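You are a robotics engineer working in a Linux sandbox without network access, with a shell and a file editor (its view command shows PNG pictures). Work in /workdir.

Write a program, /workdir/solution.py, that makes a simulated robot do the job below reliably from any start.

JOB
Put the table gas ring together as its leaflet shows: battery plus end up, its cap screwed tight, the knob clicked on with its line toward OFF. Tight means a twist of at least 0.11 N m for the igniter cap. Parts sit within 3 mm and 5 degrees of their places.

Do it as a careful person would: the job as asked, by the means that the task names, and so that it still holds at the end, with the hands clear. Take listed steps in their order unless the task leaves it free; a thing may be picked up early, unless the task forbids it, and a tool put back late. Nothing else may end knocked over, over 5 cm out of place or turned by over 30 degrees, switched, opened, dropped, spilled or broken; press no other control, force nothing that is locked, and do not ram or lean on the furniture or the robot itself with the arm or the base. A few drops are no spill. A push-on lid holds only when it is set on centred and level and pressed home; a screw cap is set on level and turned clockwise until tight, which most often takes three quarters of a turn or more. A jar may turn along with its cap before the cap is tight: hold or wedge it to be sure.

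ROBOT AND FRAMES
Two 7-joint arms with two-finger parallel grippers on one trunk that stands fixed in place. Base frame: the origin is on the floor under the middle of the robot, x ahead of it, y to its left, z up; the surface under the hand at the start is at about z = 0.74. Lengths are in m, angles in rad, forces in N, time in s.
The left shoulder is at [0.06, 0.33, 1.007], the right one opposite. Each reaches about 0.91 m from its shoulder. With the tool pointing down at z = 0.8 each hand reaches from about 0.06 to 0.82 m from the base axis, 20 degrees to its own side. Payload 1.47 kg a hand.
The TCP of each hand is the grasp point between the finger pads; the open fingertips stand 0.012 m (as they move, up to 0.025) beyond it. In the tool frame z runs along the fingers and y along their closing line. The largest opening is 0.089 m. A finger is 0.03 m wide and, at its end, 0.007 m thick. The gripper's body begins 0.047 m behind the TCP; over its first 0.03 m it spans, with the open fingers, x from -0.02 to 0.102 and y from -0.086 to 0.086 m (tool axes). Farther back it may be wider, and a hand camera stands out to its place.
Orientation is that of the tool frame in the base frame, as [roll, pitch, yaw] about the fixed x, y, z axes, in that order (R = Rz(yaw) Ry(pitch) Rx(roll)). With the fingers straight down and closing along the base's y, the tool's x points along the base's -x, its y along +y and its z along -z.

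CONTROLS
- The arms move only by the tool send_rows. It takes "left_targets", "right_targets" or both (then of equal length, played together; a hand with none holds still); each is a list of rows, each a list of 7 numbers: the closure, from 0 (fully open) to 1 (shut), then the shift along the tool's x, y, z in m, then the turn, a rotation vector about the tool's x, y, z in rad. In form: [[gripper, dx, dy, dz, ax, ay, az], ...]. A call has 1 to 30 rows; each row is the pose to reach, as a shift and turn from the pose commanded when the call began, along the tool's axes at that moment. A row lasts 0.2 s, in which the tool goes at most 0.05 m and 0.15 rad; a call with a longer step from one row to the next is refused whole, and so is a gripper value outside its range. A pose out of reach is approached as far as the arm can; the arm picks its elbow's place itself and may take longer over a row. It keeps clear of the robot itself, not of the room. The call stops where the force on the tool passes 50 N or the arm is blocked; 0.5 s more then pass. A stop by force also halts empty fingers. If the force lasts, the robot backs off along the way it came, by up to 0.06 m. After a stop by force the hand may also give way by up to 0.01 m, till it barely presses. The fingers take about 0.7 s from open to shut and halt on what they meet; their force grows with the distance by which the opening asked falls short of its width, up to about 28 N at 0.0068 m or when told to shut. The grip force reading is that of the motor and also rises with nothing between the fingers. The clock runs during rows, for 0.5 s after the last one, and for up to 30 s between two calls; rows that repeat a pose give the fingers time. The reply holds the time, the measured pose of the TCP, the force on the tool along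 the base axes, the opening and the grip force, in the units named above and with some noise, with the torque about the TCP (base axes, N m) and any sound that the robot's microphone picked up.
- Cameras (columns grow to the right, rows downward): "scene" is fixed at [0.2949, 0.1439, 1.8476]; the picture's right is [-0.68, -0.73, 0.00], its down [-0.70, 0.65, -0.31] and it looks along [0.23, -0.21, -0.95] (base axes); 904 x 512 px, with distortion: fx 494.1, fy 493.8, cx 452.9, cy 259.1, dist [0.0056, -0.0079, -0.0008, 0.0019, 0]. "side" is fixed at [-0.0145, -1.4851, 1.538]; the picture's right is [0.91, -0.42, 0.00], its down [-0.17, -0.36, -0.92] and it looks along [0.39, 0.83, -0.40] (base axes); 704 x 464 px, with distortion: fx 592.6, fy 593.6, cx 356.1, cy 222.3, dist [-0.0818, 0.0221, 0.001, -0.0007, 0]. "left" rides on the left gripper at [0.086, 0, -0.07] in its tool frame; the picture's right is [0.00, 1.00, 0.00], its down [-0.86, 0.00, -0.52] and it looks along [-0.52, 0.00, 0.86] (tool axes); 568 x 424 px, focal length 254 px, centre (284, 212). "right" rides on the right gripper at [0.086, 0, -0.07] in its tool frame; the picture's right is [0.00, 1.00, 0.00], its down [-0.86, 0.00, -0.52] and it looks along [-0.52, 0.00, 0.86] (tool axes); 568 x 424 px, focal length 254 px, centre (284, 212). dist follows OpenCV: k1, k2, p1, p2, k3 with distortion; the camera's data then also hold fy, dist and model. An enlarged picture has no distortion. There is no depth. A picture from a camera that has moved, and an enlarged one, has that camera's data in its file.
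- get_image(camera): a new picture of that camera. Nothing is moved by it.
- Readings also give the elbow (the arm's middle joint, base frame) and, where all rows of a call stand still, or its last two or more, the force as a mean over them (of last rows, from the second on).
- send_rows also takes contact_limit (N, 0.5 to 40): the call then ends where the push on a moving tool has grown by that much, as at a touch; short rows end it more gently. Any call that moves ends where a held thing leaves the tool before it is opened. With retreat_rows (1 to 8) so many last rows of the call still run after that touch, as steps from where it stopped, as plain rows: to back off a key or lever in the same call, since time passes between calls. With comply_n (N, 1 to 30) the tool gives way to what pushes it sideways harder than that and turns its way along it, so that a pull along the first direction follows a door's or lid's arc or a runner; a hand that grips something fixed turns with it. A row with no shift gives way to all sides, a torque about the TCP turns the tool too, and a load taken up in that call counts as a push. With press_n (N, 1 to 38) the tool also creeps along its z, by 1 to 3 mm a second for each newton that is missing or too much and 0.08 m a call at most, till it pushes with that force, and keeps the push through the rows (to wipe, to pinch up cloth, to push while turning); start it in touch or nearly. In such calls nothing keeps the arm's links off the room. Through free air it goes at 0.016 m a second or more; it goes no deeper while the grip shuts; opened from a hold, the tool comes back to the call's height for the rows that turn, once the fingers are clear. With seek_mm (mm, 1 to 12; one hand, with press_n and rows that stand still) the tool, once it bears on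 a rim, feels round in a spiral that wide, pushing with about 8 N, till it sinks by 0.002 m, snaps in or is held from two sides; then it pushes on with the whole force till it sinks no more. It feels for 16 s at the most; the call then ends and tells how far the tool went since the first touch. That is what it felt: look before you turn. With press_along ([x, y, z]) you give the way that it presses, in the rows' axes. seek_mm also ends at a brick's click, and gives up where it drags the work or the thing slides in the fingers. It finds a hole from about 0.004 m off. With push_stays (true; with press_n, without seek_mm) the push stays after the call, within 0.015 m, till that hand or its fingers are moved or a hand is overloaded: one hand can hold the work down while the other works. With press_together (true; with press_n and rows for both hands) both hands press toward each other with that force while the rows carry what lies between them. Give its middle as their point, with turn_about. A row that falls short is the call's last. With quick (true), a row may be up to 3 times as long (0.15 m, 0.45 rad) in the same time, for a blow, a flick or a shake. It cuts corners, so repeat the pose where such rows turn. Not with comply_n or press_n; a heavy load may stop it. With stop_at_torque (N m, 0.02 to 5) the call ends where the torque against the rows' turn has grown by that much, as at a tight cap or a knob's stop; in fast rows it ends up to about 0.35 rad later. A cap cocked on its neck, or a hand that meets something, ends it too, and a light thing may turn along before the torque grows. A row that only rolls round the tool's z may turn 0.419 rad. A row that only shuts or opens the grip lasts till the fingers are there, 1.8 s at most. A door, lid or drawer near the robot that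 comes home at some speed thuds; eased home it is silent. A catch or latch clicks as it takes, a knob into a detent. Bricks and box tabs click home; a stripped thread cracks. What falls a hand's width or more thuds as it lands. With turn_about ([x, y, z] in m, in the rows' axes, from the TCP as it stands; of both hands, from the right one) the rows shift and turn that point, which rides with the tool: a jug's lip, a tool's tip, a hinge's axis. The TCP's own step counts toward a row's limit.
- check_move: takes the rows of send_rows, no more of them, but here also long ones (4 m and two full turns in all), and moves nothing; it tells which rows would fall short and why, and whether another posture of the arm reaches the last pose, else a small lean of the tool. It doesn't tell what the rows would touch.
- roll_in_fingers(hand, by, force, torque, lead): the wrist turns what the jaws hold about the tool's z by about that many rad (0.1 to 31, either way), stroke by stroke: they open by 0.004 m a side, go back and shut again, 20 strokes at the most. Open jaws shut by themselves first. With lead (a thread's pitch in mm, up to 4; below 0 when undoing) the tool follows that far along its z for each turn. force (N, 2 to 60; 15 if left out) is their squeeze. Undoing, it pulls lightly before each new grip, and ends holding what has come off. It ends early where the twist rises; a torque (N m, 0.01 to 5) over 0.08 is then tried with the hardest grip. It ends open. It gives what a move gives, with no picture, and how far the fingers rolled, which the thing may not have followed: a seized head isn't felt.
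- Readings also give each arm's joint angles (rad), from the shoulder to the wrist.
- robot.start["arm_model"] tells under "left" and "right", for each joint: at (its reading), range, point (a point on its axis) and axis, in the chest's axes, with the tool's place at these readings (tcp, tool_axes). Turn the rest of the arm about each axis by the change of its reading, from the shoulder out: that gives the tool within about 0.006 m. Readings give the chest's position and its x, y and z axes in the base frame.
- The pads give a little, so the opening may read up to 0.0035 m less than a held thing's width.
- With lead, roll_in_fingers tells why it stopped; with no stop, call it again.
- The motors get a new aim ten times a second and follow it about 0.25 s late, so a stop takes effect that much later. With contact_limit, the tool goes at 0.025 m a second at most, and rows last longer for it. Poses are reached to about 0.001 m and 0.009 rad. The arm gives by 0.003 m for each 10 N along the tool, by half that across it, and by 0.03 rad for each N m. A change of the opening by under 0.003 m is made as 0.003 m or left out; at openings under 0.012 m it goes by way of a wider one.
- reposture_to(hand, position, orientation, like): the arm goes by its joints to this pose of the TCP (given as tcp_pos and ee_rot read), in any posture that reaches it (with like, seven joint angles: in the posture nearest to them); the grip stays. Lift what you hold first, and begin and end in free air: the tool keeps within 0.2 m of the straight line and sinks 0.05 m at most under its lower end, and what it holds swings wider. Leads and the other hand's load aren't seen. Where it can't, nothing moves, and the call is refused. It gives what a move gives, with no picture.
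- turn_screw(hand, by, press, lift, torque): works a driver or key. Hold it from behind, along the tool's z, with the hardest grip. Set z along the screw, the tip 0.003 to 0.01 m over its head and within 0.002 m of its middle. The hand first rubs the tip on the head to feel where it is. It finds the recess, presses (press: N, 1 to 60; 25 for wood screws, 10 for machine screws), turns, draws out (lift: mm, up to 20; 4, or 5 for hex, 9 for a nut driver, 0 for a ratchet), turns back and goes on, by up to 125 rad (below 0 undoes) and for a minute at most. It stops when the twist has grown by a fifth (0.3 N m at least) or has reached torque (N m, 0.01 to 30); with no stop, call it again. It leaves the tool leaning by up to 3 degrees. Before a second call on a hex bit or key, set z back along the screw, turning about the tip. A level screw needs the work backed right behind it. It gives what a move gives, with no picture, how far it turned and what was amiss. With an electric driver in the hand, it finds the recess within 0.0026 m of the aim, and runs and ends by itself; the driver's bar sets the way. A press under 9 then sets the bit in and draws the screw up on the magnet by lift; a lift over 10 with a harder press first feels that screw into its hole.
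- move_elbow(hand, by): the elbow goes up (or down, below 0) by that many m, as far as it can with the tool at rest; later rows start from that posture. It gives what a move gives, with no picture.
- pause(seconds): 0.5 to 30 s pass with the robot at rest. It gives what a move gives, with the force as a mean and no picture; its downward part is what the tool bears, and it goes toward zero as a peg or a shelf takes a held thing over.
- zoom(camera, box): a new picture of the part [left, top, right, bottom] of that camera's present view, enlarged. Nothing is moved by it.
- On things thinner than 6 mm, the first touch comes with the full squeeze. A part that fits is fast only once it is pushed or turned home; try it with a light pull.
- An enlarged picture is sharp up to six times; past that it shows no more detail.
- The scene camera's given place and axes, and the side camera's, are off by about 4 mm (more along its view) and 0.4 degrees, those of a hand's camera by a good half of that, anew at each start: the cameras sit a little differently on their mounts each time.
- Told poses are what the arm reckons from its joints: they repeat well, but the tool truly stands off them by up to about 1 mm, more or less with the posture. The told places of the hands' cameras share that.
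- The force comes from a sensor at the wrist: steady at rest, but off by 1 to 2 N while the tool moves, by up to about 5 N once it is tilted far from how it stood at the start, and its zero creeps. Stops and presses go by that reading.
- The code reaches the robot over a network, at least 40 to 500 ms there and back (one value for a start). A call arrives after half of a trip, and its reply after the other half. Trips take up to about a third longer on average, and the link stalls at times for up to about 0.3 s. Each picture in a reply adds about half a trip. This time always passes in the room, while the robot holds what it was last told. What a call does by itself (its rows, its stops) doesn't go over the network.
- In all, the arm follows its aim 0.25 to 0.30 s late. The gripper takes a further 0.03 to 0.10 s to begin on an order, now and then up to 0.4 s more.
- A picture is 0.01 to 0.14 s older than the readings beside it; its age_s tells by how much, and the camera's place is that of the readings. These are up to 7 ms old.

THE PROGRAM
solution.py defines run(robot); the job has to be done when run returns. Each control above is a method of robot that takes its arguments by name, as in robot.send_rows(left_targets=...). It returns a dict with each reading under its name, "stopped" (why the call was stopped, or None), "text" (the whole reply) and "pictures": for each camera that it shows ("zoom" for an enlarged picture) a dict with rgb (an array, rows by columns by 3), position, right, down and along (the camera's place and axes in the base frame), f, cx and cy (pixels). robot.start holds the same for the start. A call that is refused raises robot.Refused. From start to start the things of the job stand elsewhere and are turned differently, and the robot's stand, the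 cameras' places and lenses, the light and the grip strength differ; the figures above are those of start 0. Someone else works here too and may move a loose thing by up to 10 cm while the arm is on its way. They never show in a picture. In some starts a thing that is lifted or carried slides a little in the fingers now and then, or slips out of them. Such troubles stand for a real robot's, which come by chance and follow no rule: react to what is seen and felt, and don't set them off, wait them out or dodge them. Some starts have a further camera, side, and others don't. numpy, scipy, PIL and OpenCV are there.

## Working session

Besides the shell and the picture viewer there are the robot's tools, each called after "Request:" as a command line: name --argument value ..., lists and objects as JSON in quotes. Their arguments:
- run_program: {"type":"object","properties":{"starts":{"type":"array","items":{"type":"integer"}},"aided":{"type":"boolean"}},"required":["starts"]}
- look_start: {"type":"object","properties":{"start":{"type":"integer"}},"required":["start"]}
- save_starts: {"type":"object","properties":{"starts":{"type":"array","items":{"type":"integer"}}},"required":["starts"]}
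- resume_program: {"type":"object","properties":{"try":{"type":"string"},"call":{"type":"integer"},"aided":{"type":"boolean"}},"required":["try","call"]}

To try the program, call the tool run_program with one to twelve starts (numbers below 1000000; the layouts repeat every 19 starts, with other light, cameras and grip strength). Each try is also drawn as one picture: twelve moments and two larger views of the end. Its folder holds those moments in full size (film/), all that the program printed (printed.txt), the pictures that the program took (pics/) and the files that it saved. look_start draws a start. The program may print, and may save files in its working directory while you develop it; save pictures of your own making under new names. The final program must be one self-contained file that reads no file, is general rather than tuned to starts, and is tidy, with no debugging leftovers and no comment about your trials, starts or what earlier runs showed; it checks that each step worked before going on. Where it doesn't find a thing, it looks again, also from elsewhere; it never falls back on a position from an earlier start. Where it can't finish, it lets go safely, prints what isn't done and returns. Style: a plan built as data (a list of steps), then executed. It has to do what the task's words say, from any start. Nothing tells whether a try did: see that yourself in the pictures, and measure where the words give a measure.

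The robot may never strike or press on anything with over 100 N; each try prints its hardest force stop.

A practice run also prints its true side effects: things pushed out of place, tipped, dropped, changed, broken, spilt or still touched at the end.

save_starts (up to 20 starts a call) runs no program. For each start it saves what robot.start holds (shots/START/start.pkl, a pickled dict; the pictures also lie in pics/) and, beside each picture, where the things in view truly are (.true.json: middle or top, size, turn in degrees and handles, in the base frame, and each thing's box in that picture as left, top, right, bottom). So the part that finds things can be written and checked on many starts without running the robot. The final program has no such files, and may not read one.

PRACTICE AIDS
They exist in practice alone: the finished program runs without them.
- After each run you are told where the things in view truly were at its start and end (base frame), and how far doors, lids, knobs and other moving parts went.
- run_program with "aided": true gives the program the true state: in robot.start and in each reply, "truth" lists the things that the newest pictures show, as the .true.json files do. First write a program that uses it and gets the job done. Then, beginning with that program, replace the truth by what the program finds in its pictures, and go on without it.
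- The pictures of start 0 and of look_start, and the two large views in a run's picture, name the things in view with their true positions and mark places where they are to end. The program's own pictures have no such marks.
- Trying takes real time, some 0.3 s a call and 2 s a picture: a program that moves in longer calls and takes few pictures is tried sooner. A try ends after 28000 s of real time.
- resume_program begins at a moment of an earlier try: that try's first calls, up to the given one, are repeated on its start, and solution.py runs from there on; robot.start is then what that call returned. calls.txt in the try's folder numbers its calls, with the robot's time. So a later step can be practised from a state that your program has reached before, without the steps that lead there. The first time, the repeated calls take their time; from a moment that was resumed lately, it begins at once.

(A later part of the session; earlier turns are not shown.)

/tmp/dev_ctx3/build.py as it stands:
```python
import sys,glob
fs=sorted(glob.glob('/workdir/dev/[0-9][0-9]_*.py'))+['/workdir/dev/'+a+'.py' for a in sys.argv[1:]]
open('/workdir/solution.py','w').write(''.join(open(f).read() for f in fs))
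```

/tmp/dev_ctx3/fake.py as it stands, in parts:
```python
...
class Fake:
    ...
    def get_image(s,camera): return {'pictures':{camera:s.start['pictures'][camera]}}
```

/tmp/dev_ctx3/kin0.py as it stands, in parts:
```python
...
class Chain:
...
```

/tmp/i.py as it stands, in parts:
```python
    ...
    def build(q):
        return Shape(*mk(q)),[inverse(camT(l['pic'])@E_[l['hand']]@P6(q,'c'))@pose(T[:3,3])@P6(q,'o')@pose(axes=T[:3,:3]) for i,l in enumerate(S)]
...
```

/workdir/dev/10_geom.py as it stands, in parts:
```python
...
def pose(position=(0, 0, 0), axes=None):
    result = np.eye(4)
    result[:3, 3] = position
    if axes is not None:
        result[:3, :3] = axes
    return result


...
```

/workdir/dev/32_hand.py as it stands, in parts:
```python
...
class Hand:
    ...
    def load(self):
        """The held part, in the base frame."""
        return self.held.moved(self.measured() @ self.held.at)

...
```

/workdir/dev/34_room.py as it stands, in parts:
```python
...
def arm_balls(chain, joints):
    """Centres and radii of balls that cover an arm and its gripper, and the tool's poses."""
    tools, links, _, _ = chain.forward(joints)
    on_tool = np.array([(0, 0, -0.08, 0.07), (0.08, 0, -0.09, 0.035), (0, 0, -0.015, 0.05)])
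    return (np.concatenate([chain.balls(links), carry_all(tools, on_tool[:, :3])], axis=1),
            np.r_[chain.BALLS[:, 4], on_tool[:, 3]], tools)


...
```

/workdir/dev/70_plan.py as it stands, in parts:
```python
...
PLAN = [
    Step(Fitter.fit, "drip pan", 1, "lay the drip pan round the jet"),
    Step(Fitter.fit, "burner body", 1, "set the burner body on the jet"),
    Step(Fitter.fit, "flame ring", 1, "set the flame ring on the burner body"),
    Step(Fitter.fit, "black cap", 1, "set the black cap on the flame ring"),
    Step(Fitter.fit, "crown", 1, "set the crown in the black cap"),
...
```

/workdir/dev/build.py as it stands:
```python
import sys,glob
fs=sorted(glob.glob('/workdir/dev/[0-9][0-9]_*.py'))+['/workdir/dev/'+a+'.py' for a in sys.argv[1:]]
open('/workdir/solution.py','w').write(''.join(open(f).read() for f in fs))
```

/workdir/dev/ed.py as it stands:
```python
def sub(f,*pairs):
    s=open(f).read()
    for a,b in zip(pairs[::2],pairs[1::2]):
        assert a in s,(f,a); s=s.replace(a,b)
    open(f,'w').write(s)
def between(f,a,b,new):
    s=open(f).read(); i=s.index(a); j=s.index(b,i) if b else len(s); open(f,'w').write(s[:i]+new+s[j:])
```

```bash
cd /workdir
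grep -n "LEG\|TROUBLE\|STOCK\|LIES" runs/016_start2/log.txt | cut -c1-190 | sed -n 14,50p; grep -B3 -A1 "arm was blocked" runs/016_start2/log.txt | grep -v TROUBLE | cut -c1-170; python3 -c "
import pickle;d=pickle.load(open('runs/016_start2/stock1.pkl','rb'));print(d['edges'])"
```

```text
268:[316] LEG pot support right 1.2 tilt 17 w 0.008 final [652. 112. 795.] 2 s
310:[363]      LIES pot support True [ 0.2  1.   0.9  2.6 -2.3  0.1]
311:[363] LEG pot support right 0.7 tilt 2 w 0.008 final [509. -31. 795.] 1 s
348:[401]      LIES pot support True [-0.6 -0.4  0.7 -2.   2.5 -0.1]
349:[401] LEG pot support right 0.4 tilt 2 w 0.008 final [509. 112. 795.] 1 s
387:[443]      LIES pot support True [ 0.6 -0.3  2.3  1.7  1.5 -0. ]
388:[443] LEG pot support right 0.4 tilt 2 w 0.008 final [652. -31. 795.] 0 s
403:[473] TROUBLE the left hand was stopped: stopped (left hand): the arm was blocked (forearm on something outside); the commanded pose is now the measured one
437:[541] STOCK missing [] 29 s fitted 9 battery [590, -248, 765] 1.00; igniter [454, -210, 755] -0.00; knob [476, -290, 753] 1.00; block [670, -282, 753] 1.00; pot sup [492, -415, 746] 0.61
438:[541] LEG pot support right 2.9 tilt 52 w 0.008 final [652. -31. 795.] 0 s
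450:[586] TROUBLE the right arm refused: it found no way there; nothing moved
457:[599] TROUBLE the left hand was stopped: stopped (left hand): the arm was blocked (forearm on something outside); the commanded pose is now the measured one
489:[672] STOCK missing [] 20 s fitted 9 knob [476, -290, 753] 1.00; igniter [454, -210, 755] -0.00; battery [590, -248, 765] 1.00; pot sup [619, -774, 788] 1.00; block [696, -785, 754] 1.00
490:[672] TROUBLE no hand can take the pot support to its place
511:[743] STOCK missing [] 21 s fitted 9 knob [476, -290, 753] 1.00; battery [590, -248, 765] 1.00; igniter [454, -210, 755] -0.00; pot sup [625, -803, 788] 1.00; block [703, -807, 754] 1.00
512:[743] TROUBLE no hand can take the pot support to its place
534:[812] STOCK missing [] 22 s fitted 9 battery [590, -248, 765] 1.00; knob [476, -291, 754] 1.00; igniter [454, -210, 755] -0.00; pot sup [622, -780, 788] 1.00; block [700, -787, 754] 1.00
535:[812] TROUBLE no hand can take the pot support to its place
[466]   #274 repo r [643.2 -22.  933.4] F [ 0.  -0.3 -0.8] g 8.1  
[468]   #275 repo l [ 299.5  279.9 1169.9] F [ 0.  -0.3 -0.5] g 12.7  
[470]   #276 repo l [ 537.3  114.4 1223.9] F [ 0.4  0.1 -0.4] g 12.7  
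[473]   #277 repo l [ 615.   124.2 1143.9] F [ 0.5  1.4 -0.5] g 12.7  stopped (left hand): the arm was blocked (forearm on something outside)
[475]   #278 send r [642.6 -21.1 973.6] F [-0.5 -0.2 -0.7] g 8.1 {'contact_limit': 10.0} 
--
[592]   #333 repo r [643.  -22.2 933.9] F [-0.1  0.3 -0.8] g 8.1  
[594]   #334 repo l [ 299.8  279.5 1169.9] F [ 0.   0.1 -1.1] g 88.8  
[596]   #335 repo l [ 537.   112.8 1224.7] F [ 0.5  0.3 -0.3] g 88.8  
[599]   #336 repo l [ 618.8  119.7 1145.8] F [ 0.8  0.7 -0.7] g 88.8  stopped (left hand): the arm was blocked (forearm on something outside)
[601]   #337 send r [643.  -22.7 972.1] F [-0.2  0.2 -1. ] g 8.1 {'contact_limit': 10.0} 
(np.float64(0.33999999999999997), np.float64(1.024), np.float64(0.42200000000000004))
```

View /workdir/runs/016_start2/film.png

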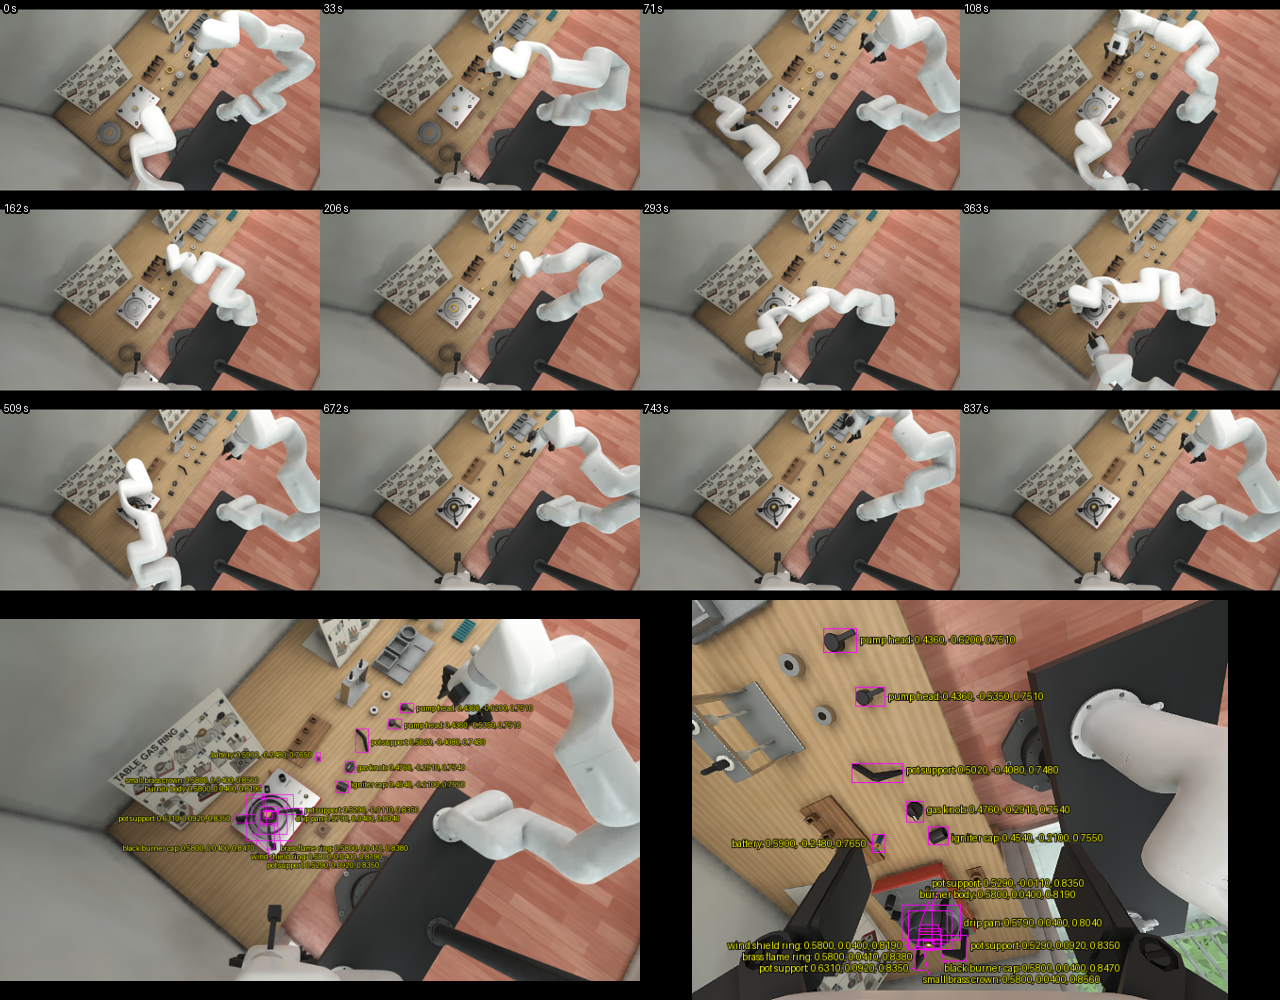

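```bash
cd /workdir; cat > dev/e6.py <<'E'
def run(robot):
    S=pickle.load(open('/workdir/shots/2/start.pkl','rb')); st=robot.start
    for h in ('left','right'):
        ch=Chain(S['arm_model'][h],pose(S['chest position'],np.transpose(S['chest axes'])))
        q=np.array(st[h+'_joint angles']); c,r,_=arm_balls(ch,q[None]); print(h,q,st[h+'_elbow']); print((np.c_[c[0],r]*1000).round().astype(int).tolist())
    robot.get_image(camera='scene')
    try: robot.get_image(camera='side')
    except robot.Refused: pass
E
python3 dev/build.py log e6; grep -n "" runs/016_start2/calls.txt | sed -n 276,278p
```

```text
276:276 470.1 s reposture_to
277:277 472.8 s reposture_to
278:278 475.1 s send_rows
```

Request:
resume_program --try "016_start2" --call 277

```text
start 2: the program ran to its end; ended at 474 s after 2 calls; force stops 0; side effects: pot support is still touched; picture: runs/017_start2/film.png
truly, at the start (base frame, m): drip pan middle [0.629, 0.279, 0.748], turned 88.0 degrees; burner body middle [0.484, -0.362, 0.758], turned 94.0 degrees; brass flame ring middle [0.571, -0.356, 0.747], turned 176.0 degrees; black burner cap middle [0.393, -0.427, 0.747], turned -72.0 degrees; small brass crown middle [0.526, -0.2, 0.751], turned 106.0 degrees; wind shield ring middle [0.442, 0.304, 0.76], turned 51.0 degrees; pot support middle [0.661, -0.204, 0.789], turned 4.0 degrees; pot support middle [0.665, -0.256, 0.789], turned 4.0 degrees; pot support middle [0.668, -0.308, 0.789], turned 4.0 degrees; pot support middle [0.672, -0.36, 0.789], turned 4.0 degrees; battery middle [0.59, -0.248, 0.765], turned 55.0 degrees; igniter cap middle [0.454, -0.21, 0.755], turned 100.0 degrees; gas knob middle [0.476, -0.291, 0.754], turned 3.0 degrees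; pump head middle [0.436, -0.535, 0.751], turned -90.0 degrees; wooden cell stand middle [0.415, -0.04, 0.75], turned -90.0 degrees; soap pump middle [0.655, -0.53, 0.824], turned -90.0 degrees
truly, at the end (base frame, m): drip pan middle [0.579, 0.04, 0.804], turned 43.0 degrees; burner body middle [0.58, 0.04, 0.819], turned 168.0 degrees; brass flame ring middle [0.58, 0.041, 0.838], turned -136.0 degrees; black burner cap middle [0.58, 0.04, 0.847], turned 32.0 degrees; small brass crown middle [0.58, 0.04, 0.856], turned 136.0 degrees; wind shield ring middle [0.58, 0.04, 0.819], turned -10.0 degrees; pot support middle [0.631, 0.092, 0.835], turned 45.0 degrees; pot support middle [0.529, -0.011, 0.835], turned -135.0 degrees; pot support middle [0.529, 0.092, 0.835], turned 135.0 degrees; pot support middle [0.632, -0.011, 0.889], turned -45.0 degrees; battery middle [0.59, -0.248, 0.765], turned 55.0 degrees; igniter cap middle [0.454, -0.21, 0.755], turned 100.0 degrees; gas knob middle [0.476, -0.291, 0.754], turned 3.0 degrees; table gas ring middle [0.591, 0.01, 0.784], turned -90.0 degrees; gas ring leaflet middle [0.889, 0.045, 0.873], turned -98.0 degrees; wooden cell stand middle [0.415, -0.04, 0.75], turned -90.0 degrees
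left [-0.209  0.215  0.346  1.501  0.712  1.297  0.557] [0.1722, 0.336, 1.2833]
[[102, 339, 1202, 60], [170, 316, 1284, 60], [160, 247, 1289, 55], [236, 260, 1331, 55], [308, 322, 1343, 50], [357, 316, 1336, 48], [406, 337, 1301, 36], [455, 350, 1275, 34], [519, 340, 1268, 44], [519, 315, 1293, 45], [519, 282, 1325, 47], [594, 304, 1326, 47], [599, 266, 1287, 45], [603, 231, 1252, 43], [609, 180, 1200, 70], [676, 221, 1182, 35], [614, 135, 1154, 50]]
right [ 0.504  0.723 -0.028  1.103  0.017  1.318  1.264] [0.2651, -0.2189, 1.192]
[[176, -266, 1157, 60], [256, -201, 1191, 60], [223, -139, 1190, 55], [301, -120, 1225, 55], [391, -152, 1235, 50], [434, -129, 1222, 48], [495, -143, 1210, 36], [551, -145, 1197, 34], [606, -114, 1181, 44], [590, -82, 1181, 45], [569, -42, 1181, 47], [643, -21, 1191, 47], [643, -21, 1136, 45], [643, -21, 1086, 43], [643, -21, 1014, 70], [700, -77, 1024, 35], [643, -21, 949, 50]]
```

```bash
cd /workdir && ls -la . dev runs && wc -l dev/*.py
```

```text
.:
total 136
drwxr-xr-x  8 agent agent   4096 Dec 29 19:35 .
drwxr-xr-x 22 root  root    4096 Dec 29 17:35 ..
drwxr-xr-x  2 agent agent   4096 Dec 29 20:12 dev
-rw-r--r--  1 agent agent      0 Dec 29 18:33 log.txt
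drwxr-xr-x  2 agent agent   4096 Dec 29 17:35 pics
drwxr-xr-x 28 agent agent   4096 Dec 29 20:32 runs
drwxr-xr-x 21 agent agent   4096 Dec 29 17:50 shots
-rw-r--r--  1 agent agent 101184 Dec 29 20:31 solution.py
drwxr-xr-x  3 agent agent   4096 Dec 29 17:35 start0
drwxr-xr-x  2 agent agent   4096 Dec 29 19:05 tmp

dev:
total 224
drwxr-xr-x 2 agent agent  4096 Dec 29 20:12 .
drwxr-xr-x 8 agent agent  4096 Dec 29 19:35 ..
-rw-r--r-- 1 agent agent  5857 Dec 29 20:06 10_geom.py
-rw-r--r-- 1 agent agent  3544 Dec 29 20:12 15_parts.py
-rw-r--r-- 1 agent agent  2272 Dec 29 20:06 16_kinds.py
-rw-r--r-- 1 agent agent  1691 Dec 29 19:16 17_gripper.py
-rw-r--r-- 1 agent agent 13950 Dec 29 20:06 20_see.py
-rw-r--r-- 1 agent agent 10597 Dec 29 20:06 22_survey.py
-rw-r--r-- 1 agent agent  4512 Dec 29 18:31 30_chain.py
-rw-r--r-- 1 agent agent  5169 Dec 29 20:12 32_hand.py
-rw-r--r-- 1 agent agent  8296 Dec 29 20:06 34_room.py
-rw-r--r-- 1 agent agent 11732 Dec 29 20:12 40_bench.py
-rw-r--r-- 1 agent agent  5992 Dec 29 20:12 50_work.py
-rw-r--r-- 1 agent agent  5971 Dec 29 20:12 55_choose.py
-rw-r--r-- 1 agent agent  9317 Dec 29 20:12 60_handle.py
-rw-r--r-- 1 agent agent  6890 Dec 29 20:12 70_plan.py
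-rw-r--r-- 1 agent agent   193 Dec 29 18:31 build.py
-rw-r--r-- 1 agent agent  1203 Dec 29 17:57 cam.py
-rw-r--r-- 1 agent agent  1225 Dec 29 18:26 dv.py
-rw-r--r-- 1 agent agent   708 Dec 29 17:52 e1.py
-rw-r--r-- 1 agent agent  2068 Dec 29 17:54 e2.py
-rw-r--r-- 1 agent agent  2634 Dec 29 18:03 e3.py
-rw-r--r-- 1 agent agent  3196 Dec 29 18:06 e4.py
-rw-r--r-- 1 agent agent  2134 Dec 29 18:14 e5.py
-rw-r--r-- 1 agent agent   477 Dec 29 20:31 e6.py
-rw-r--r-- 1 agent agent   283 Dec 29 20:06 ed.py
-rw-r--r-- 1 agent agent   770 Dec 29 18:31 fake.py
-rw-r--r-- 1 agent agent  3972 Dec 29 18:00 fitdev.py
-rw-r--r-- 1 agent agent  1034 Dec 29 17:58 kin0.py
-rw-r--r-- 1 agent agent  2535 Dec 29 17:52 lib0.py
-rw-r--r-- 1 agent agent  4917 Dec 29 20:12 log.py
-rw-r--r-- 1 agent agent   786 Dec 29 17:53 mont.py
-rw-r--r-- 1 agent agent  1071 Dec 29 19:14 rv.py
-rw-r--r-- 1 agent agent   955 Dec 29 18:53 sv.py
-rw-r--r-- 1 agent agent   254 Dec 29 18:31 t1.py
-rw-r--r-- 1 agent agent   718 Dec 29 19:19 t2.py
-rw-r--r-- 1 agent agent   626 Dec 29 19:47 t3.py
-rw-r--r-- 1 agent agent  1013 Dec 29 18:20 tr.py

runs:
total 112
drwxr-xr-x 28 agent agent 4096 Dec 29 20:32 .
drwxr-xr-x  8 agent agent 4096 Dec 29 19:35 ..
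drwxr-xr-x  4 agent agent 4096 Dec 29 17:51 002_start0
drwxr-xr-x  4 agent agent 4096 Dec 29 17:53 003_start0
drwxr-xr-x  4 agent agent 4096 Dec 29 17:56 004_start0
drwxr-xr-x  4 agent agent 4096 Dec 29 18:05 005_start5
drwxr-xr-x  4 agent agent 4096 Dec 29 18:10 006_start5
drwxr-xr-x  4 agent agent 4096 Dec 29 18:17 007_start8
drwxr-xr-x  4 agent agent 4096 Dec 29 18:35 008_start0
drwxr-xr-x  4 agent agent 4096 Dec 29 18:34 008_start11
drwxr-xr-x  4 agent agent 4096 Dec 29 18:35 008_start13
drwxr-xr-x  4 agent agent 4096 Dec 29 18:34 008_start16
drwxr-xr-x  4 agent agent 4096 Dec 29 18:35 008_start2
drwxr-xr-x  4 agent agent 4096 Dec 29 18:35 008_start4
drwxr-xr-x  4 agent agent 4096 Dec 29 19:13 009_start2
drwxr-xr-x  4 agent agent 4096 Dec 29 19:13 009_start4
drwxr-xr-x  4 agent agent 4096 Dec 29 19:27 010_start0
drwxr-xr-x  4 agent agent 4096 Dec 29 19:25 010_start2
drwxr-xr-x  4 agent agent 4096 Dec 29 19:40 011_start0
drwxr-xr-x  4 agent agent 4096 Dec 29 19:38 011_start4
drwxr-xr-x  3 agent agent 4096 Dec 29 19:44 012_start0
drwxr-xr-x  3 agent agent 4096 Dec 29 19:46 013_start4
drwxr-xr-x  4 agent agent 4096 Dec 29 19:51 014_start2
drwxr-xr-x  4 agent agent 4096 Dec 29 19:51 014_start4
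drwxr-xr-x  4 agent agent 4096 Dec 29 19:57 015_start2
drwxr-xr-x  4 agent agent 4096 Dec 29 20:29 016_start0
drwxr-xr-x  4 agent agent 4096 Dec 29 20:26 016_start2
drwxr-xr-x  4 agent agent 4096 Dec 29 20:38 017_start2
   153 dev/10_geom.py
    49 dev/15_parts.py
    34 dev/16_kinds.py
    38 dev/17_gripper.py
   243 dev/20_see.py
   184 dev/22_survey.py
    81 dev/30_chain.py
   107 dev/32_hand.py
   158 dev/34_room.py
   201 dev/40_bench.py
   109 dev/50_work.py
   107 dev/55_choose.py
   182 dev/60_handle.py
   160 dev/70_plan.py
     3 dev/build.py
    22 dev/cam.py
    17 dev/dv.py
    17 dev/e1.py
    39 dev/e2.py
    42 dev/e3.py
    46 dev/e4.py
    34 dev/e5.py
     8 dev/e6.py
     7 dev/ed.py
    10 dev/fake.py
    61 dev/fitdev.py
    22 dev/kin0.py
    47 dev/lib0.py
    74 dev/log.py
    15 dev/mont.py
    17 dev/rv.py
    20 dev/sv.py
     5 dev/t1.py
    14 dev/t2.py
    14 dev/t3.py
    15 dev/tr.py
  2355 total
```

```bash
cd /workdir && cat dev/10_geom.py dev/15_parts.py dev/16_kinds.py dev/17_gripper.py
```

```text
"""Puts a table gas ring together with two arms, guided by the hand cameras."""
from collections import namedtuple
from functools import lru_cache

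import cv2
import numpy as np
from scipy.spatial import cKDTree
from scipy.spatial.transform import Rotation

MM = 0.001
X_AXIS, Y_AXIS, UP = np.eye(3)


# ---------------------------------------------------------------- poses

def unit(v):
    return v / np.maximum(np.linalg.norm(v, axis=-1, keepdims=True), 1e-12)


def turn(vector):
    """The rotation matrix of a rotation vector."""
    return cv2.Rodrigues(np.asarray(vector, float))[0]


def turn_vector(matrix):
    return Rotation.from_matrix(matrix).as_rotvec()


def pose(position=(0, 0, 0), axes=None):
    result = np.eye(4)
    result[:3, 3] = position
    if axes is not None:
        result[:3, :3] = axes
    return result


def inverse(at):
    return pose(-at[:3, :3].T @ at[:3, 3], at[:3, :3].T)


def carry(at, points):
    return np.asarray(points) @ at[:3, :3].T + at[:3, 3]


def shifted(at, by):
    return pose(at[:3, 3] + by, at[:3, :3])


def twisted(at, twist):
    """The pose shifted by twist[:3] and turned about its own origin by twist[3:], in outer axes."""
    return pose(at[:3, 3] + twist[:3], turn(twist[3:]) @ at[:3, :3])


def twist_between(a, b):
    return np.r_[b[:3, 3] - a[:3, 3], turn_vector(b[:3, :3] @ a[:3, :3].T)]


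def heading(vector):
    return float(np.arctan2(vector[1], vector[0]))


def wrap(angle):
    return (angle + np.pi) % (2 * np.pi) - np.pi


# ---------------------------------------------------------------- shapes

ANY, BLACK, STEEL, SHINY, BRASS, BLUE, WHITE, RED, WOOD, TABLE, EDGE = range(11)
Solid = namedtuple("Solid", "points faces paint")


def lathe(profile, paint, at=(0, 0), sides=40):
    """A solid of revolution; the profile (radius, height in mm) runs anticlockwise."""
    angle = np.arange(sides) * 2 * np.pi / sides
    points = [(at[0] + r * np.cos(a), at[1] + r * np.sin(a), z) for r, z in profile for a in angle]
    paints = np.broadcast_to(paint, len(profile))
    faces, painted = [], []
    for i in range(len(profile)):
        j = (i + 1) % len(profile)
        for k in range(sides):
            a, b, c, d = i * sides + k, i * sides + (k + 1) % sides, j * sides + (k + 1) % sides, j * sides + k
            faces += [(a, b, c), (a, c, d)]
            painted += [paints[i]] * 2
    return Solid(np.array(points) * MM, np.array(faces), np.array(painted))


def loft(lower, upper, paint, top_paint=None):
    """A solid between two convex outlines (mm), anticlockwise as seen from the upper one."""
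    n = len(lower)
    faces = [(0, k + 1, k) for k in range(1, n - 1)] + [(n, n + k, n + k + 1) for k in range(1, n - 1)]
    for k in range(n):
        faces += [(k, (k + 1) % n, n + (k + 1) % n), (k, n + (k + 1) % n, n + k)]
    painted = np.full(len(faces), paint)
    painted[n - 2:2 * n - 4] = top_paint or paint
    return Solid(np.vstack([lower, upper]) * MM, np.array(faces), painted)


def box(x, y, z, paint, top_paint=None):
    corners = [(x[0], y[0]), (x[1], y[0]), (x[1], y[1]), (x[0], y[1])]
    return loft([(a, b, z[0]) for a, b in corners], [(a, b, z[1]) for a, b in corners], paint, top_paint)


def plate(outline, thickness, paint):
    """A convex outline in the x-z plane (mm, anticlockwise with z up), thickened along y."""
    half = thickness / 2
    return loft([(x, half, z) for x, z in outline], [(x, -half, z) for x, z in outline], paint)


def placed(solid, at):
    return solid._replace(points=carry(at, solid.points))


class Shape:
    """A triangle mesh that knows its edges."""

    def __init__(self, *solids):
        starts = np.cumsum([0] + [len(s.points) for s in solids])
        points = np.vstack([s.points for s in solids])
        faces = np.vstack([s.faces + start for s, start in zip(solids, starts)])
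        paint = np.concatenate([s.paint for s in solids])
        corners = points[faces]
        normal = np.cross(corners[:, 1] - corners[:, 0], corners[:, 2] - corners[:, 0])
        area = np.linalg.norm(normal, axis=1) / 2
        keep = area > 1e-12
        self.points, self.faces, self.paint = points, faces[keep], paint[keep]
        self.normal, self.area, self.corners = unit(normal[keep]), area[keep], corners[keep]
        owners = {}
        for index, face in enumerate(self.faces):
            for k in range(3):
                owners.setdefault(tuple(sorted((face[k], face[k - 1]))), []).append(index)
        table = np.array([(*ends, *pair) for ends, pair in owners.items() if len(pair) == 2])
        bend = np.sum(self.normal[table[:, 2]] * self.normal[table[:, 3]], axis=1)
        two_paints = self.paint[table[:, 2]] != self.paint[table[:, 3]]
        keep = (bend < 0.9999) | two_paints
        self.edges, self.sides = table[keep, :2], table[keep, 2:]
        self.crease = ((bend < 0.85) | two_paints)[keep]
        self.middle = (points.min(axis=0) + points.max(axis=0)) / 2
        self.radius = np.linalg.norm(points - self.middle, axis=1).max()

    def along_creases(self, spacing):
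        """Points along the sharp edges, at most `spacing` apart."""
        ends = self.points[self.edges[self.crease]]
        counts = np.ceil(np.linalg.norm(ends[:, 1] - ends[:, 0], axis=1) / spacing).astype(int)
        return np.concatenate([np.linspace(a, b, n + 1) for (a, b), n in zip(ends, counts)])

    def scatter(self, count):
        """Points spread evenly over the surface, with the face of each."""
        k = np.arange(count)
        face = np.searchsorted(np.cumsum(self.area), (k + 0.5) / count * self.area.sum())
        a, b = (k * 0.7548777) % 1, (k * 0.5698403) % 1
        a, b = np.where(a + b > 1, 1 - a, a), np.where(a + b > 1, 1 - b, b)
        c = self.corners[face]
        return c[:, 0] + a[:, None] * (c[:, 1] - c[:, 0]) + b[:, None] * (c[:, 2] - c[:, 0]), face


# ---------------------------------------------------------------- the kit (sizes in mm)

PLATE_Z, SOCKET_TOP, SOCKET_RING = 55, 73, 101
TUBE_AT, SHAFT_AT = (52, -134), (-52, -134)
SOCKETS = [pose(axes=turn(UP * np.radians(a))) @ pose((SOCKET_RING * MM, 0, PLATE_Z * MM)) for a in (45, 135, 225, 315)]


def socket(at, length, width, height, paint):
    """Four chamfered walls round a pot support's foot."""
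    walls = [(7.35, length / 2, width), (4.35, width / 2, 14.7)] * 2
    return [placed(plate([(i, 0), (o, 0), (o, height), (i + 1.5, height), (i, height - 1.5)], span, paint),
                   at @ pose(axes=turn(UP * k * np.pi / 2))) for k, (i, o, span) in enumerate(walls)]


STOVE = Shape(
    box((-95.8, 95.8), (-160.8, 100.8), (0, PLATE_Z), RED, STEEL),
    lathe([(0, 55), (23.5, 55), (23.5, 56.5), (22, 58), (0, 58)], STEEL),
    lathe([(0, 58), (9.9, 58), (9.9, 74), (8, 77), (0, 77)], BRASS, sides=24),
    lathe([(7.6, 55), (11.45, 55), (11.45, 86), (10.1, 88), (9.3, 88), (7.6, 85.5)], BLACK, TUBE_AT, 24),
    lathe([(0, 55), (8, 55), (8, 56.2), (0, 56.2)], BLACK, SHAFT_AT, 24),
    lathe([(0, 56.2), (4, 56.2), (4, 67.2), (3, 69), (0, 69)], BRASS, SHAFT_AT, 16),
    *[wall for at in SOCKETS for wall in socket(at, 22.6, 16.6, SOCKET_TOP - PLATE_Z, BLACK)])
BODY = Shape(lathe([(12, 0), (20.9, 0), (20.9, 19.6), (29, 19.6), (29, 29.8), (16.9, 29.8), (16.9, 34.8), (15.4, 36.8),
                    (0, 36.8), (0, 20), (10.5, 20), (10.5, 2)],
                   [STEEL, SHINY, SHINY, SHINY, STEEL, STEEL, STEEL, STEEL, STEEL, ANY, ANY, STEEL]))
FLAME_RING = Shape(lathe([(18.9, 0), (29, 0), (29, 15), (18.9, 15), (17.5, 13.5), (17.5, 1.5)], BRASS))
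BURNER_CAP = Shape(lathe([(8.4, 0), (15.6, 0), (17, 1.6), (17, 6), (28.5, 6), (28.5, 13.5), (26.6, 15), (10, 15),
                          (8.4, 13.2)], BLACK))
CROWN = Shape(lathe([(0, 0), (7, 0), (7.9, 1), (7.9, 10.1), (13.4, 10.1), (13.4, 19), (10.3, 22), (0, 22)], BRASS,
                    sides=32))
SUPPORT = Shape(plate([(-6, 0), (6, 0), (7, 1), (7, 72), (1, 80), (-7, 80), (-7, 1)], 8, BLACK),
                plate([(-7, 56.5), (-7, 80), (-59, 80), (-59.8, 78), (-59.8, 71.5)], 8, BLACK))
PAN = Shape(lathe([(24.3, 0), (77, 0), (80, 17), (76.8, 17), (73.9, 2.8), (54, 2.8), (54, 5.5), (52.2, 7.7), (51.1, 7.7),
                   (51.1, 2.8), (24.3, 2.8)], STEEL, sides=56))
SHIELD = Shape(lathe([(54.7, 0), (58, 0), (58, 40), (54.7, 40)], SHINY, sides=56))
BATTERY = Shape(lathe([(0, 0), (7.1, 0), (7.1, 34.3), (7.1, 48.4), (2.8, 48.4), (2.8, 49.9), (0, 49.9)],
                      [STEEL, BLUE, BRASS, STEEL, STEEL, STEEL, STEEL], sides=24))
IGNITER_CAP = Shape(lathe([(12, 0), (15.2, 0), (15.2, 35.6), (12.9, 37.5), (8.5, 37.5), (8.5, 40.6), (0, 40.6), (0, 32),
                           (12, 32)], [BLACK] * 4 + [BRASS] * 2 + [BLACK] * 3, sides=32))
KNOB = Shape(lathe([(4.3, 0), (18.8, 0), (18.8, 13), (0, 13), (0, 12), (4.3, 12)], BLACK),
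             loft([(-17.6, -6, 13), (17.6, -6, 13), (17.6, 6, 13), (-17.6, 6, 13)],
                  [(-17.4, -5.8, 26.8), (17.4, -5.8, 26.8), (17.4, 5.8, 26.8), (-17.4, 5.8, 26.8)], BLACK),
             box((3.1, 16.1), (-1.35, 1.35), (26.8, 27.6), WHITE))
CELL_STAND = Shape(box((-22, 22), (-25, 25), (0, 4.6), SHINY), lathe([(8, 4.6), (14, 4.6), (14, 20), (8, 20)], SHINY))
SLOTS = np.array([pose((23 * MM, y * MM, 9.5 * MM)) for y in (78, 26, -26, -78)])
BLOCK = Shape(box((-44.5, 44.5), (-105, 105), (0, 9.5), WOOD),
              *[wall for at in SLOTS for wall in socket(at, 22.6, 16.6, 18, WOOD)])

# A pinch: the plane midway between the pads (its y is their closing line), the points in it that they should cover,
# the width between them, and the height on the part below which they may not reach when it is in its seat.
Pinch = namedtuple("Pinch", "frame points width floor cost")
# A kind of part: `entry` is how far above its seat it first meets it, `ups` are the sides on which it can lie.
Kind = namedtuple("Kind", "shape round seats entry pinches ups")


def pinch(width, xs, zs, floor, frame=np.eye(4), cost=0.0):
    points = [(x, z) for x in np.linspace(*xs, 5) for z in np.linspace(*zs, 7)]
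    return Pinch(frame, np.unique(points, axis=0) * MM, width * MM, floor * MM, cost)


def seat(height, at=(0, 0)):
    return [pose(np.r_[at, height] * MM)]


QUARTER = pose(axes=turn(UP * np.pi / 2))
PAN_WALL = pose((0, 75.4 * MM, 0), turn(X_AXIS * np.radians(-10.3)))
KINDS = {
    "drip pan": Kind(PAN, True, seat(55.4), 4, [pinch(4, (0, 0), (4, 16), 4.8, PAN_WALL)], [UP, -UP]),
    "burner body": Kind(BODY, True, seat(60.5), 17, [pinch(58, (0, 0), (20, 29.5), 8)], [UP, -UP, unit([19.6, 0, 8.1])]),
    "flame ring": Kind(FLAME_RING, True, seat(90.4), 7, [pinch(58, (0, 0), (1, 14.5), 2)], [UP, X_AXIS]),
    "black cap": Kind(BURNER_CAP, True, seat(99.5), 6, [pinch(57, (0, 0), (6, 13.5), 7.6)], [UP, -UP]),
    "crown": Kind(CROWN, True, seat(104.5), 10, [pinch(26.8, (0, 0), (10.5, 19), 11.7)], [UP, -UP, unit([9.1, 0, 5.5])]),
    "wind shield": Kind(SHIELD, True, seat(58.4), 5, [pinch(4, (0, 0), (25, 39), 10, pose((0, 56 * MM, 0)))], [UP, X_AXIS]),
    "pot support": Kind(SUPPORT, False, SOCKETS, 18,
                        [pinch(8, (-24, 0), (65, 78), 25), pinch(66.8, (-3, 3), (69, 75), 40, shifted(QUARTER, -26.4 * MM * X_AXIS), 2)],
                        [Y_AXIS, -Y_AXIS]),
    "battery": Kind(BATTERY, True, seat(55.8, TUBE_AT), 33, [pinch(14.2, (0, 0), (37, 48), 35)], [UP, -UP, X_AXIS]),
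    "igniter cap": Kind(IGNITER_CAP, True, seat(78, TUBE_AT), 10, [pinch(30.4, (0, 0), (16, 33), 2)], [X_AXIS, UP, -UP]),
    "knob": Kind(KNOB, False, seat(59, SHAFT_AT), 10,
                 [pinch(12, (-10, 10), (18, 26), 16.5), pinch(37.6, (0, 0), (2, 12), 2, QUARTER, 1.5)], [UP, X_AXIS, -X_AXIS, unit([0, 1, 0.9]), unit([0, -1, 0.9]), -UP]),
}


# ---------------------------------------------------------------- the gripper (tool frame, mm)

WIDEST, PAD_HALF = 0.089, 0.015
PAD_ROUNDING = np.array([1.3, 0, -0.5]) * MM  # what the pads' rounded edges take off their apparent place
CAMERA = pose((0.086, 0, -0.07), np.transpose([(0, 1, 0), (-0.856, 0, -0.5171), (-0.5171, 0, 0.856)]))


def fingertip(gap):
    """How far the fingertips stand beyond the TCP; they swing on 55 mm links."""
    return np.sqrt(0.055 ** 2 - (gap / 2 - 0.00894) ** 2) - 0.03004


def finger_pair(outline, width, paint):
    """Two mirrored plates with this outline in the y-z plane."""
    return [placed(plate(outline, width, paint), pose(axes=turn(UP * side * np.pi / 2))) for side in (1, -1)]


def pads(gap):
    y, z = gap / 2 / MM, fingertip(gap) / MM
    return finger_pair([(y, z - 40), (y + 7, z - 40), (y + 7, z), (y, z)], 30, BLACK)


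def linkage(gap):
    y, z = gap / 2 / MM, fingertip(gap) / MM
    wing = 52 + 0.72 * y
    return (finger_pair([(y + 6, z - 42), (y + 14.5, z - 42), (y + 14.5, z - 10), (y + 6, z - 10)], 16, BLACK)
            + finger_pair([(y + 1, z - 58), (y + 20, z - 58), (y + 20, z - 40), (y + 1, z - 40)], 24, BLACK)
            + finger_pair([(10, -85), (wing - 10, -90), (wing, -80), (wing, z - 65), (y + 20, z - 48), (y + 1, z - 48)], 24,
                          BLACK))


@lru_cache(maxsize=64)
def gripper(gap):
    return Shape(*pads(gap), *linkage(gap), box((-27, 27), (-52, 52), (-90, -47), ANY),
                 box((-37, 37), (-52, 52), (-150, -90), ANY), box((-56, -30), (-18, 18), (-114, -72), ANY),
                 box((73, 110), (-15, 15), (-103, -62), ANY), box((30, 73), (-6, 6), (-120, -82), ANY))
```

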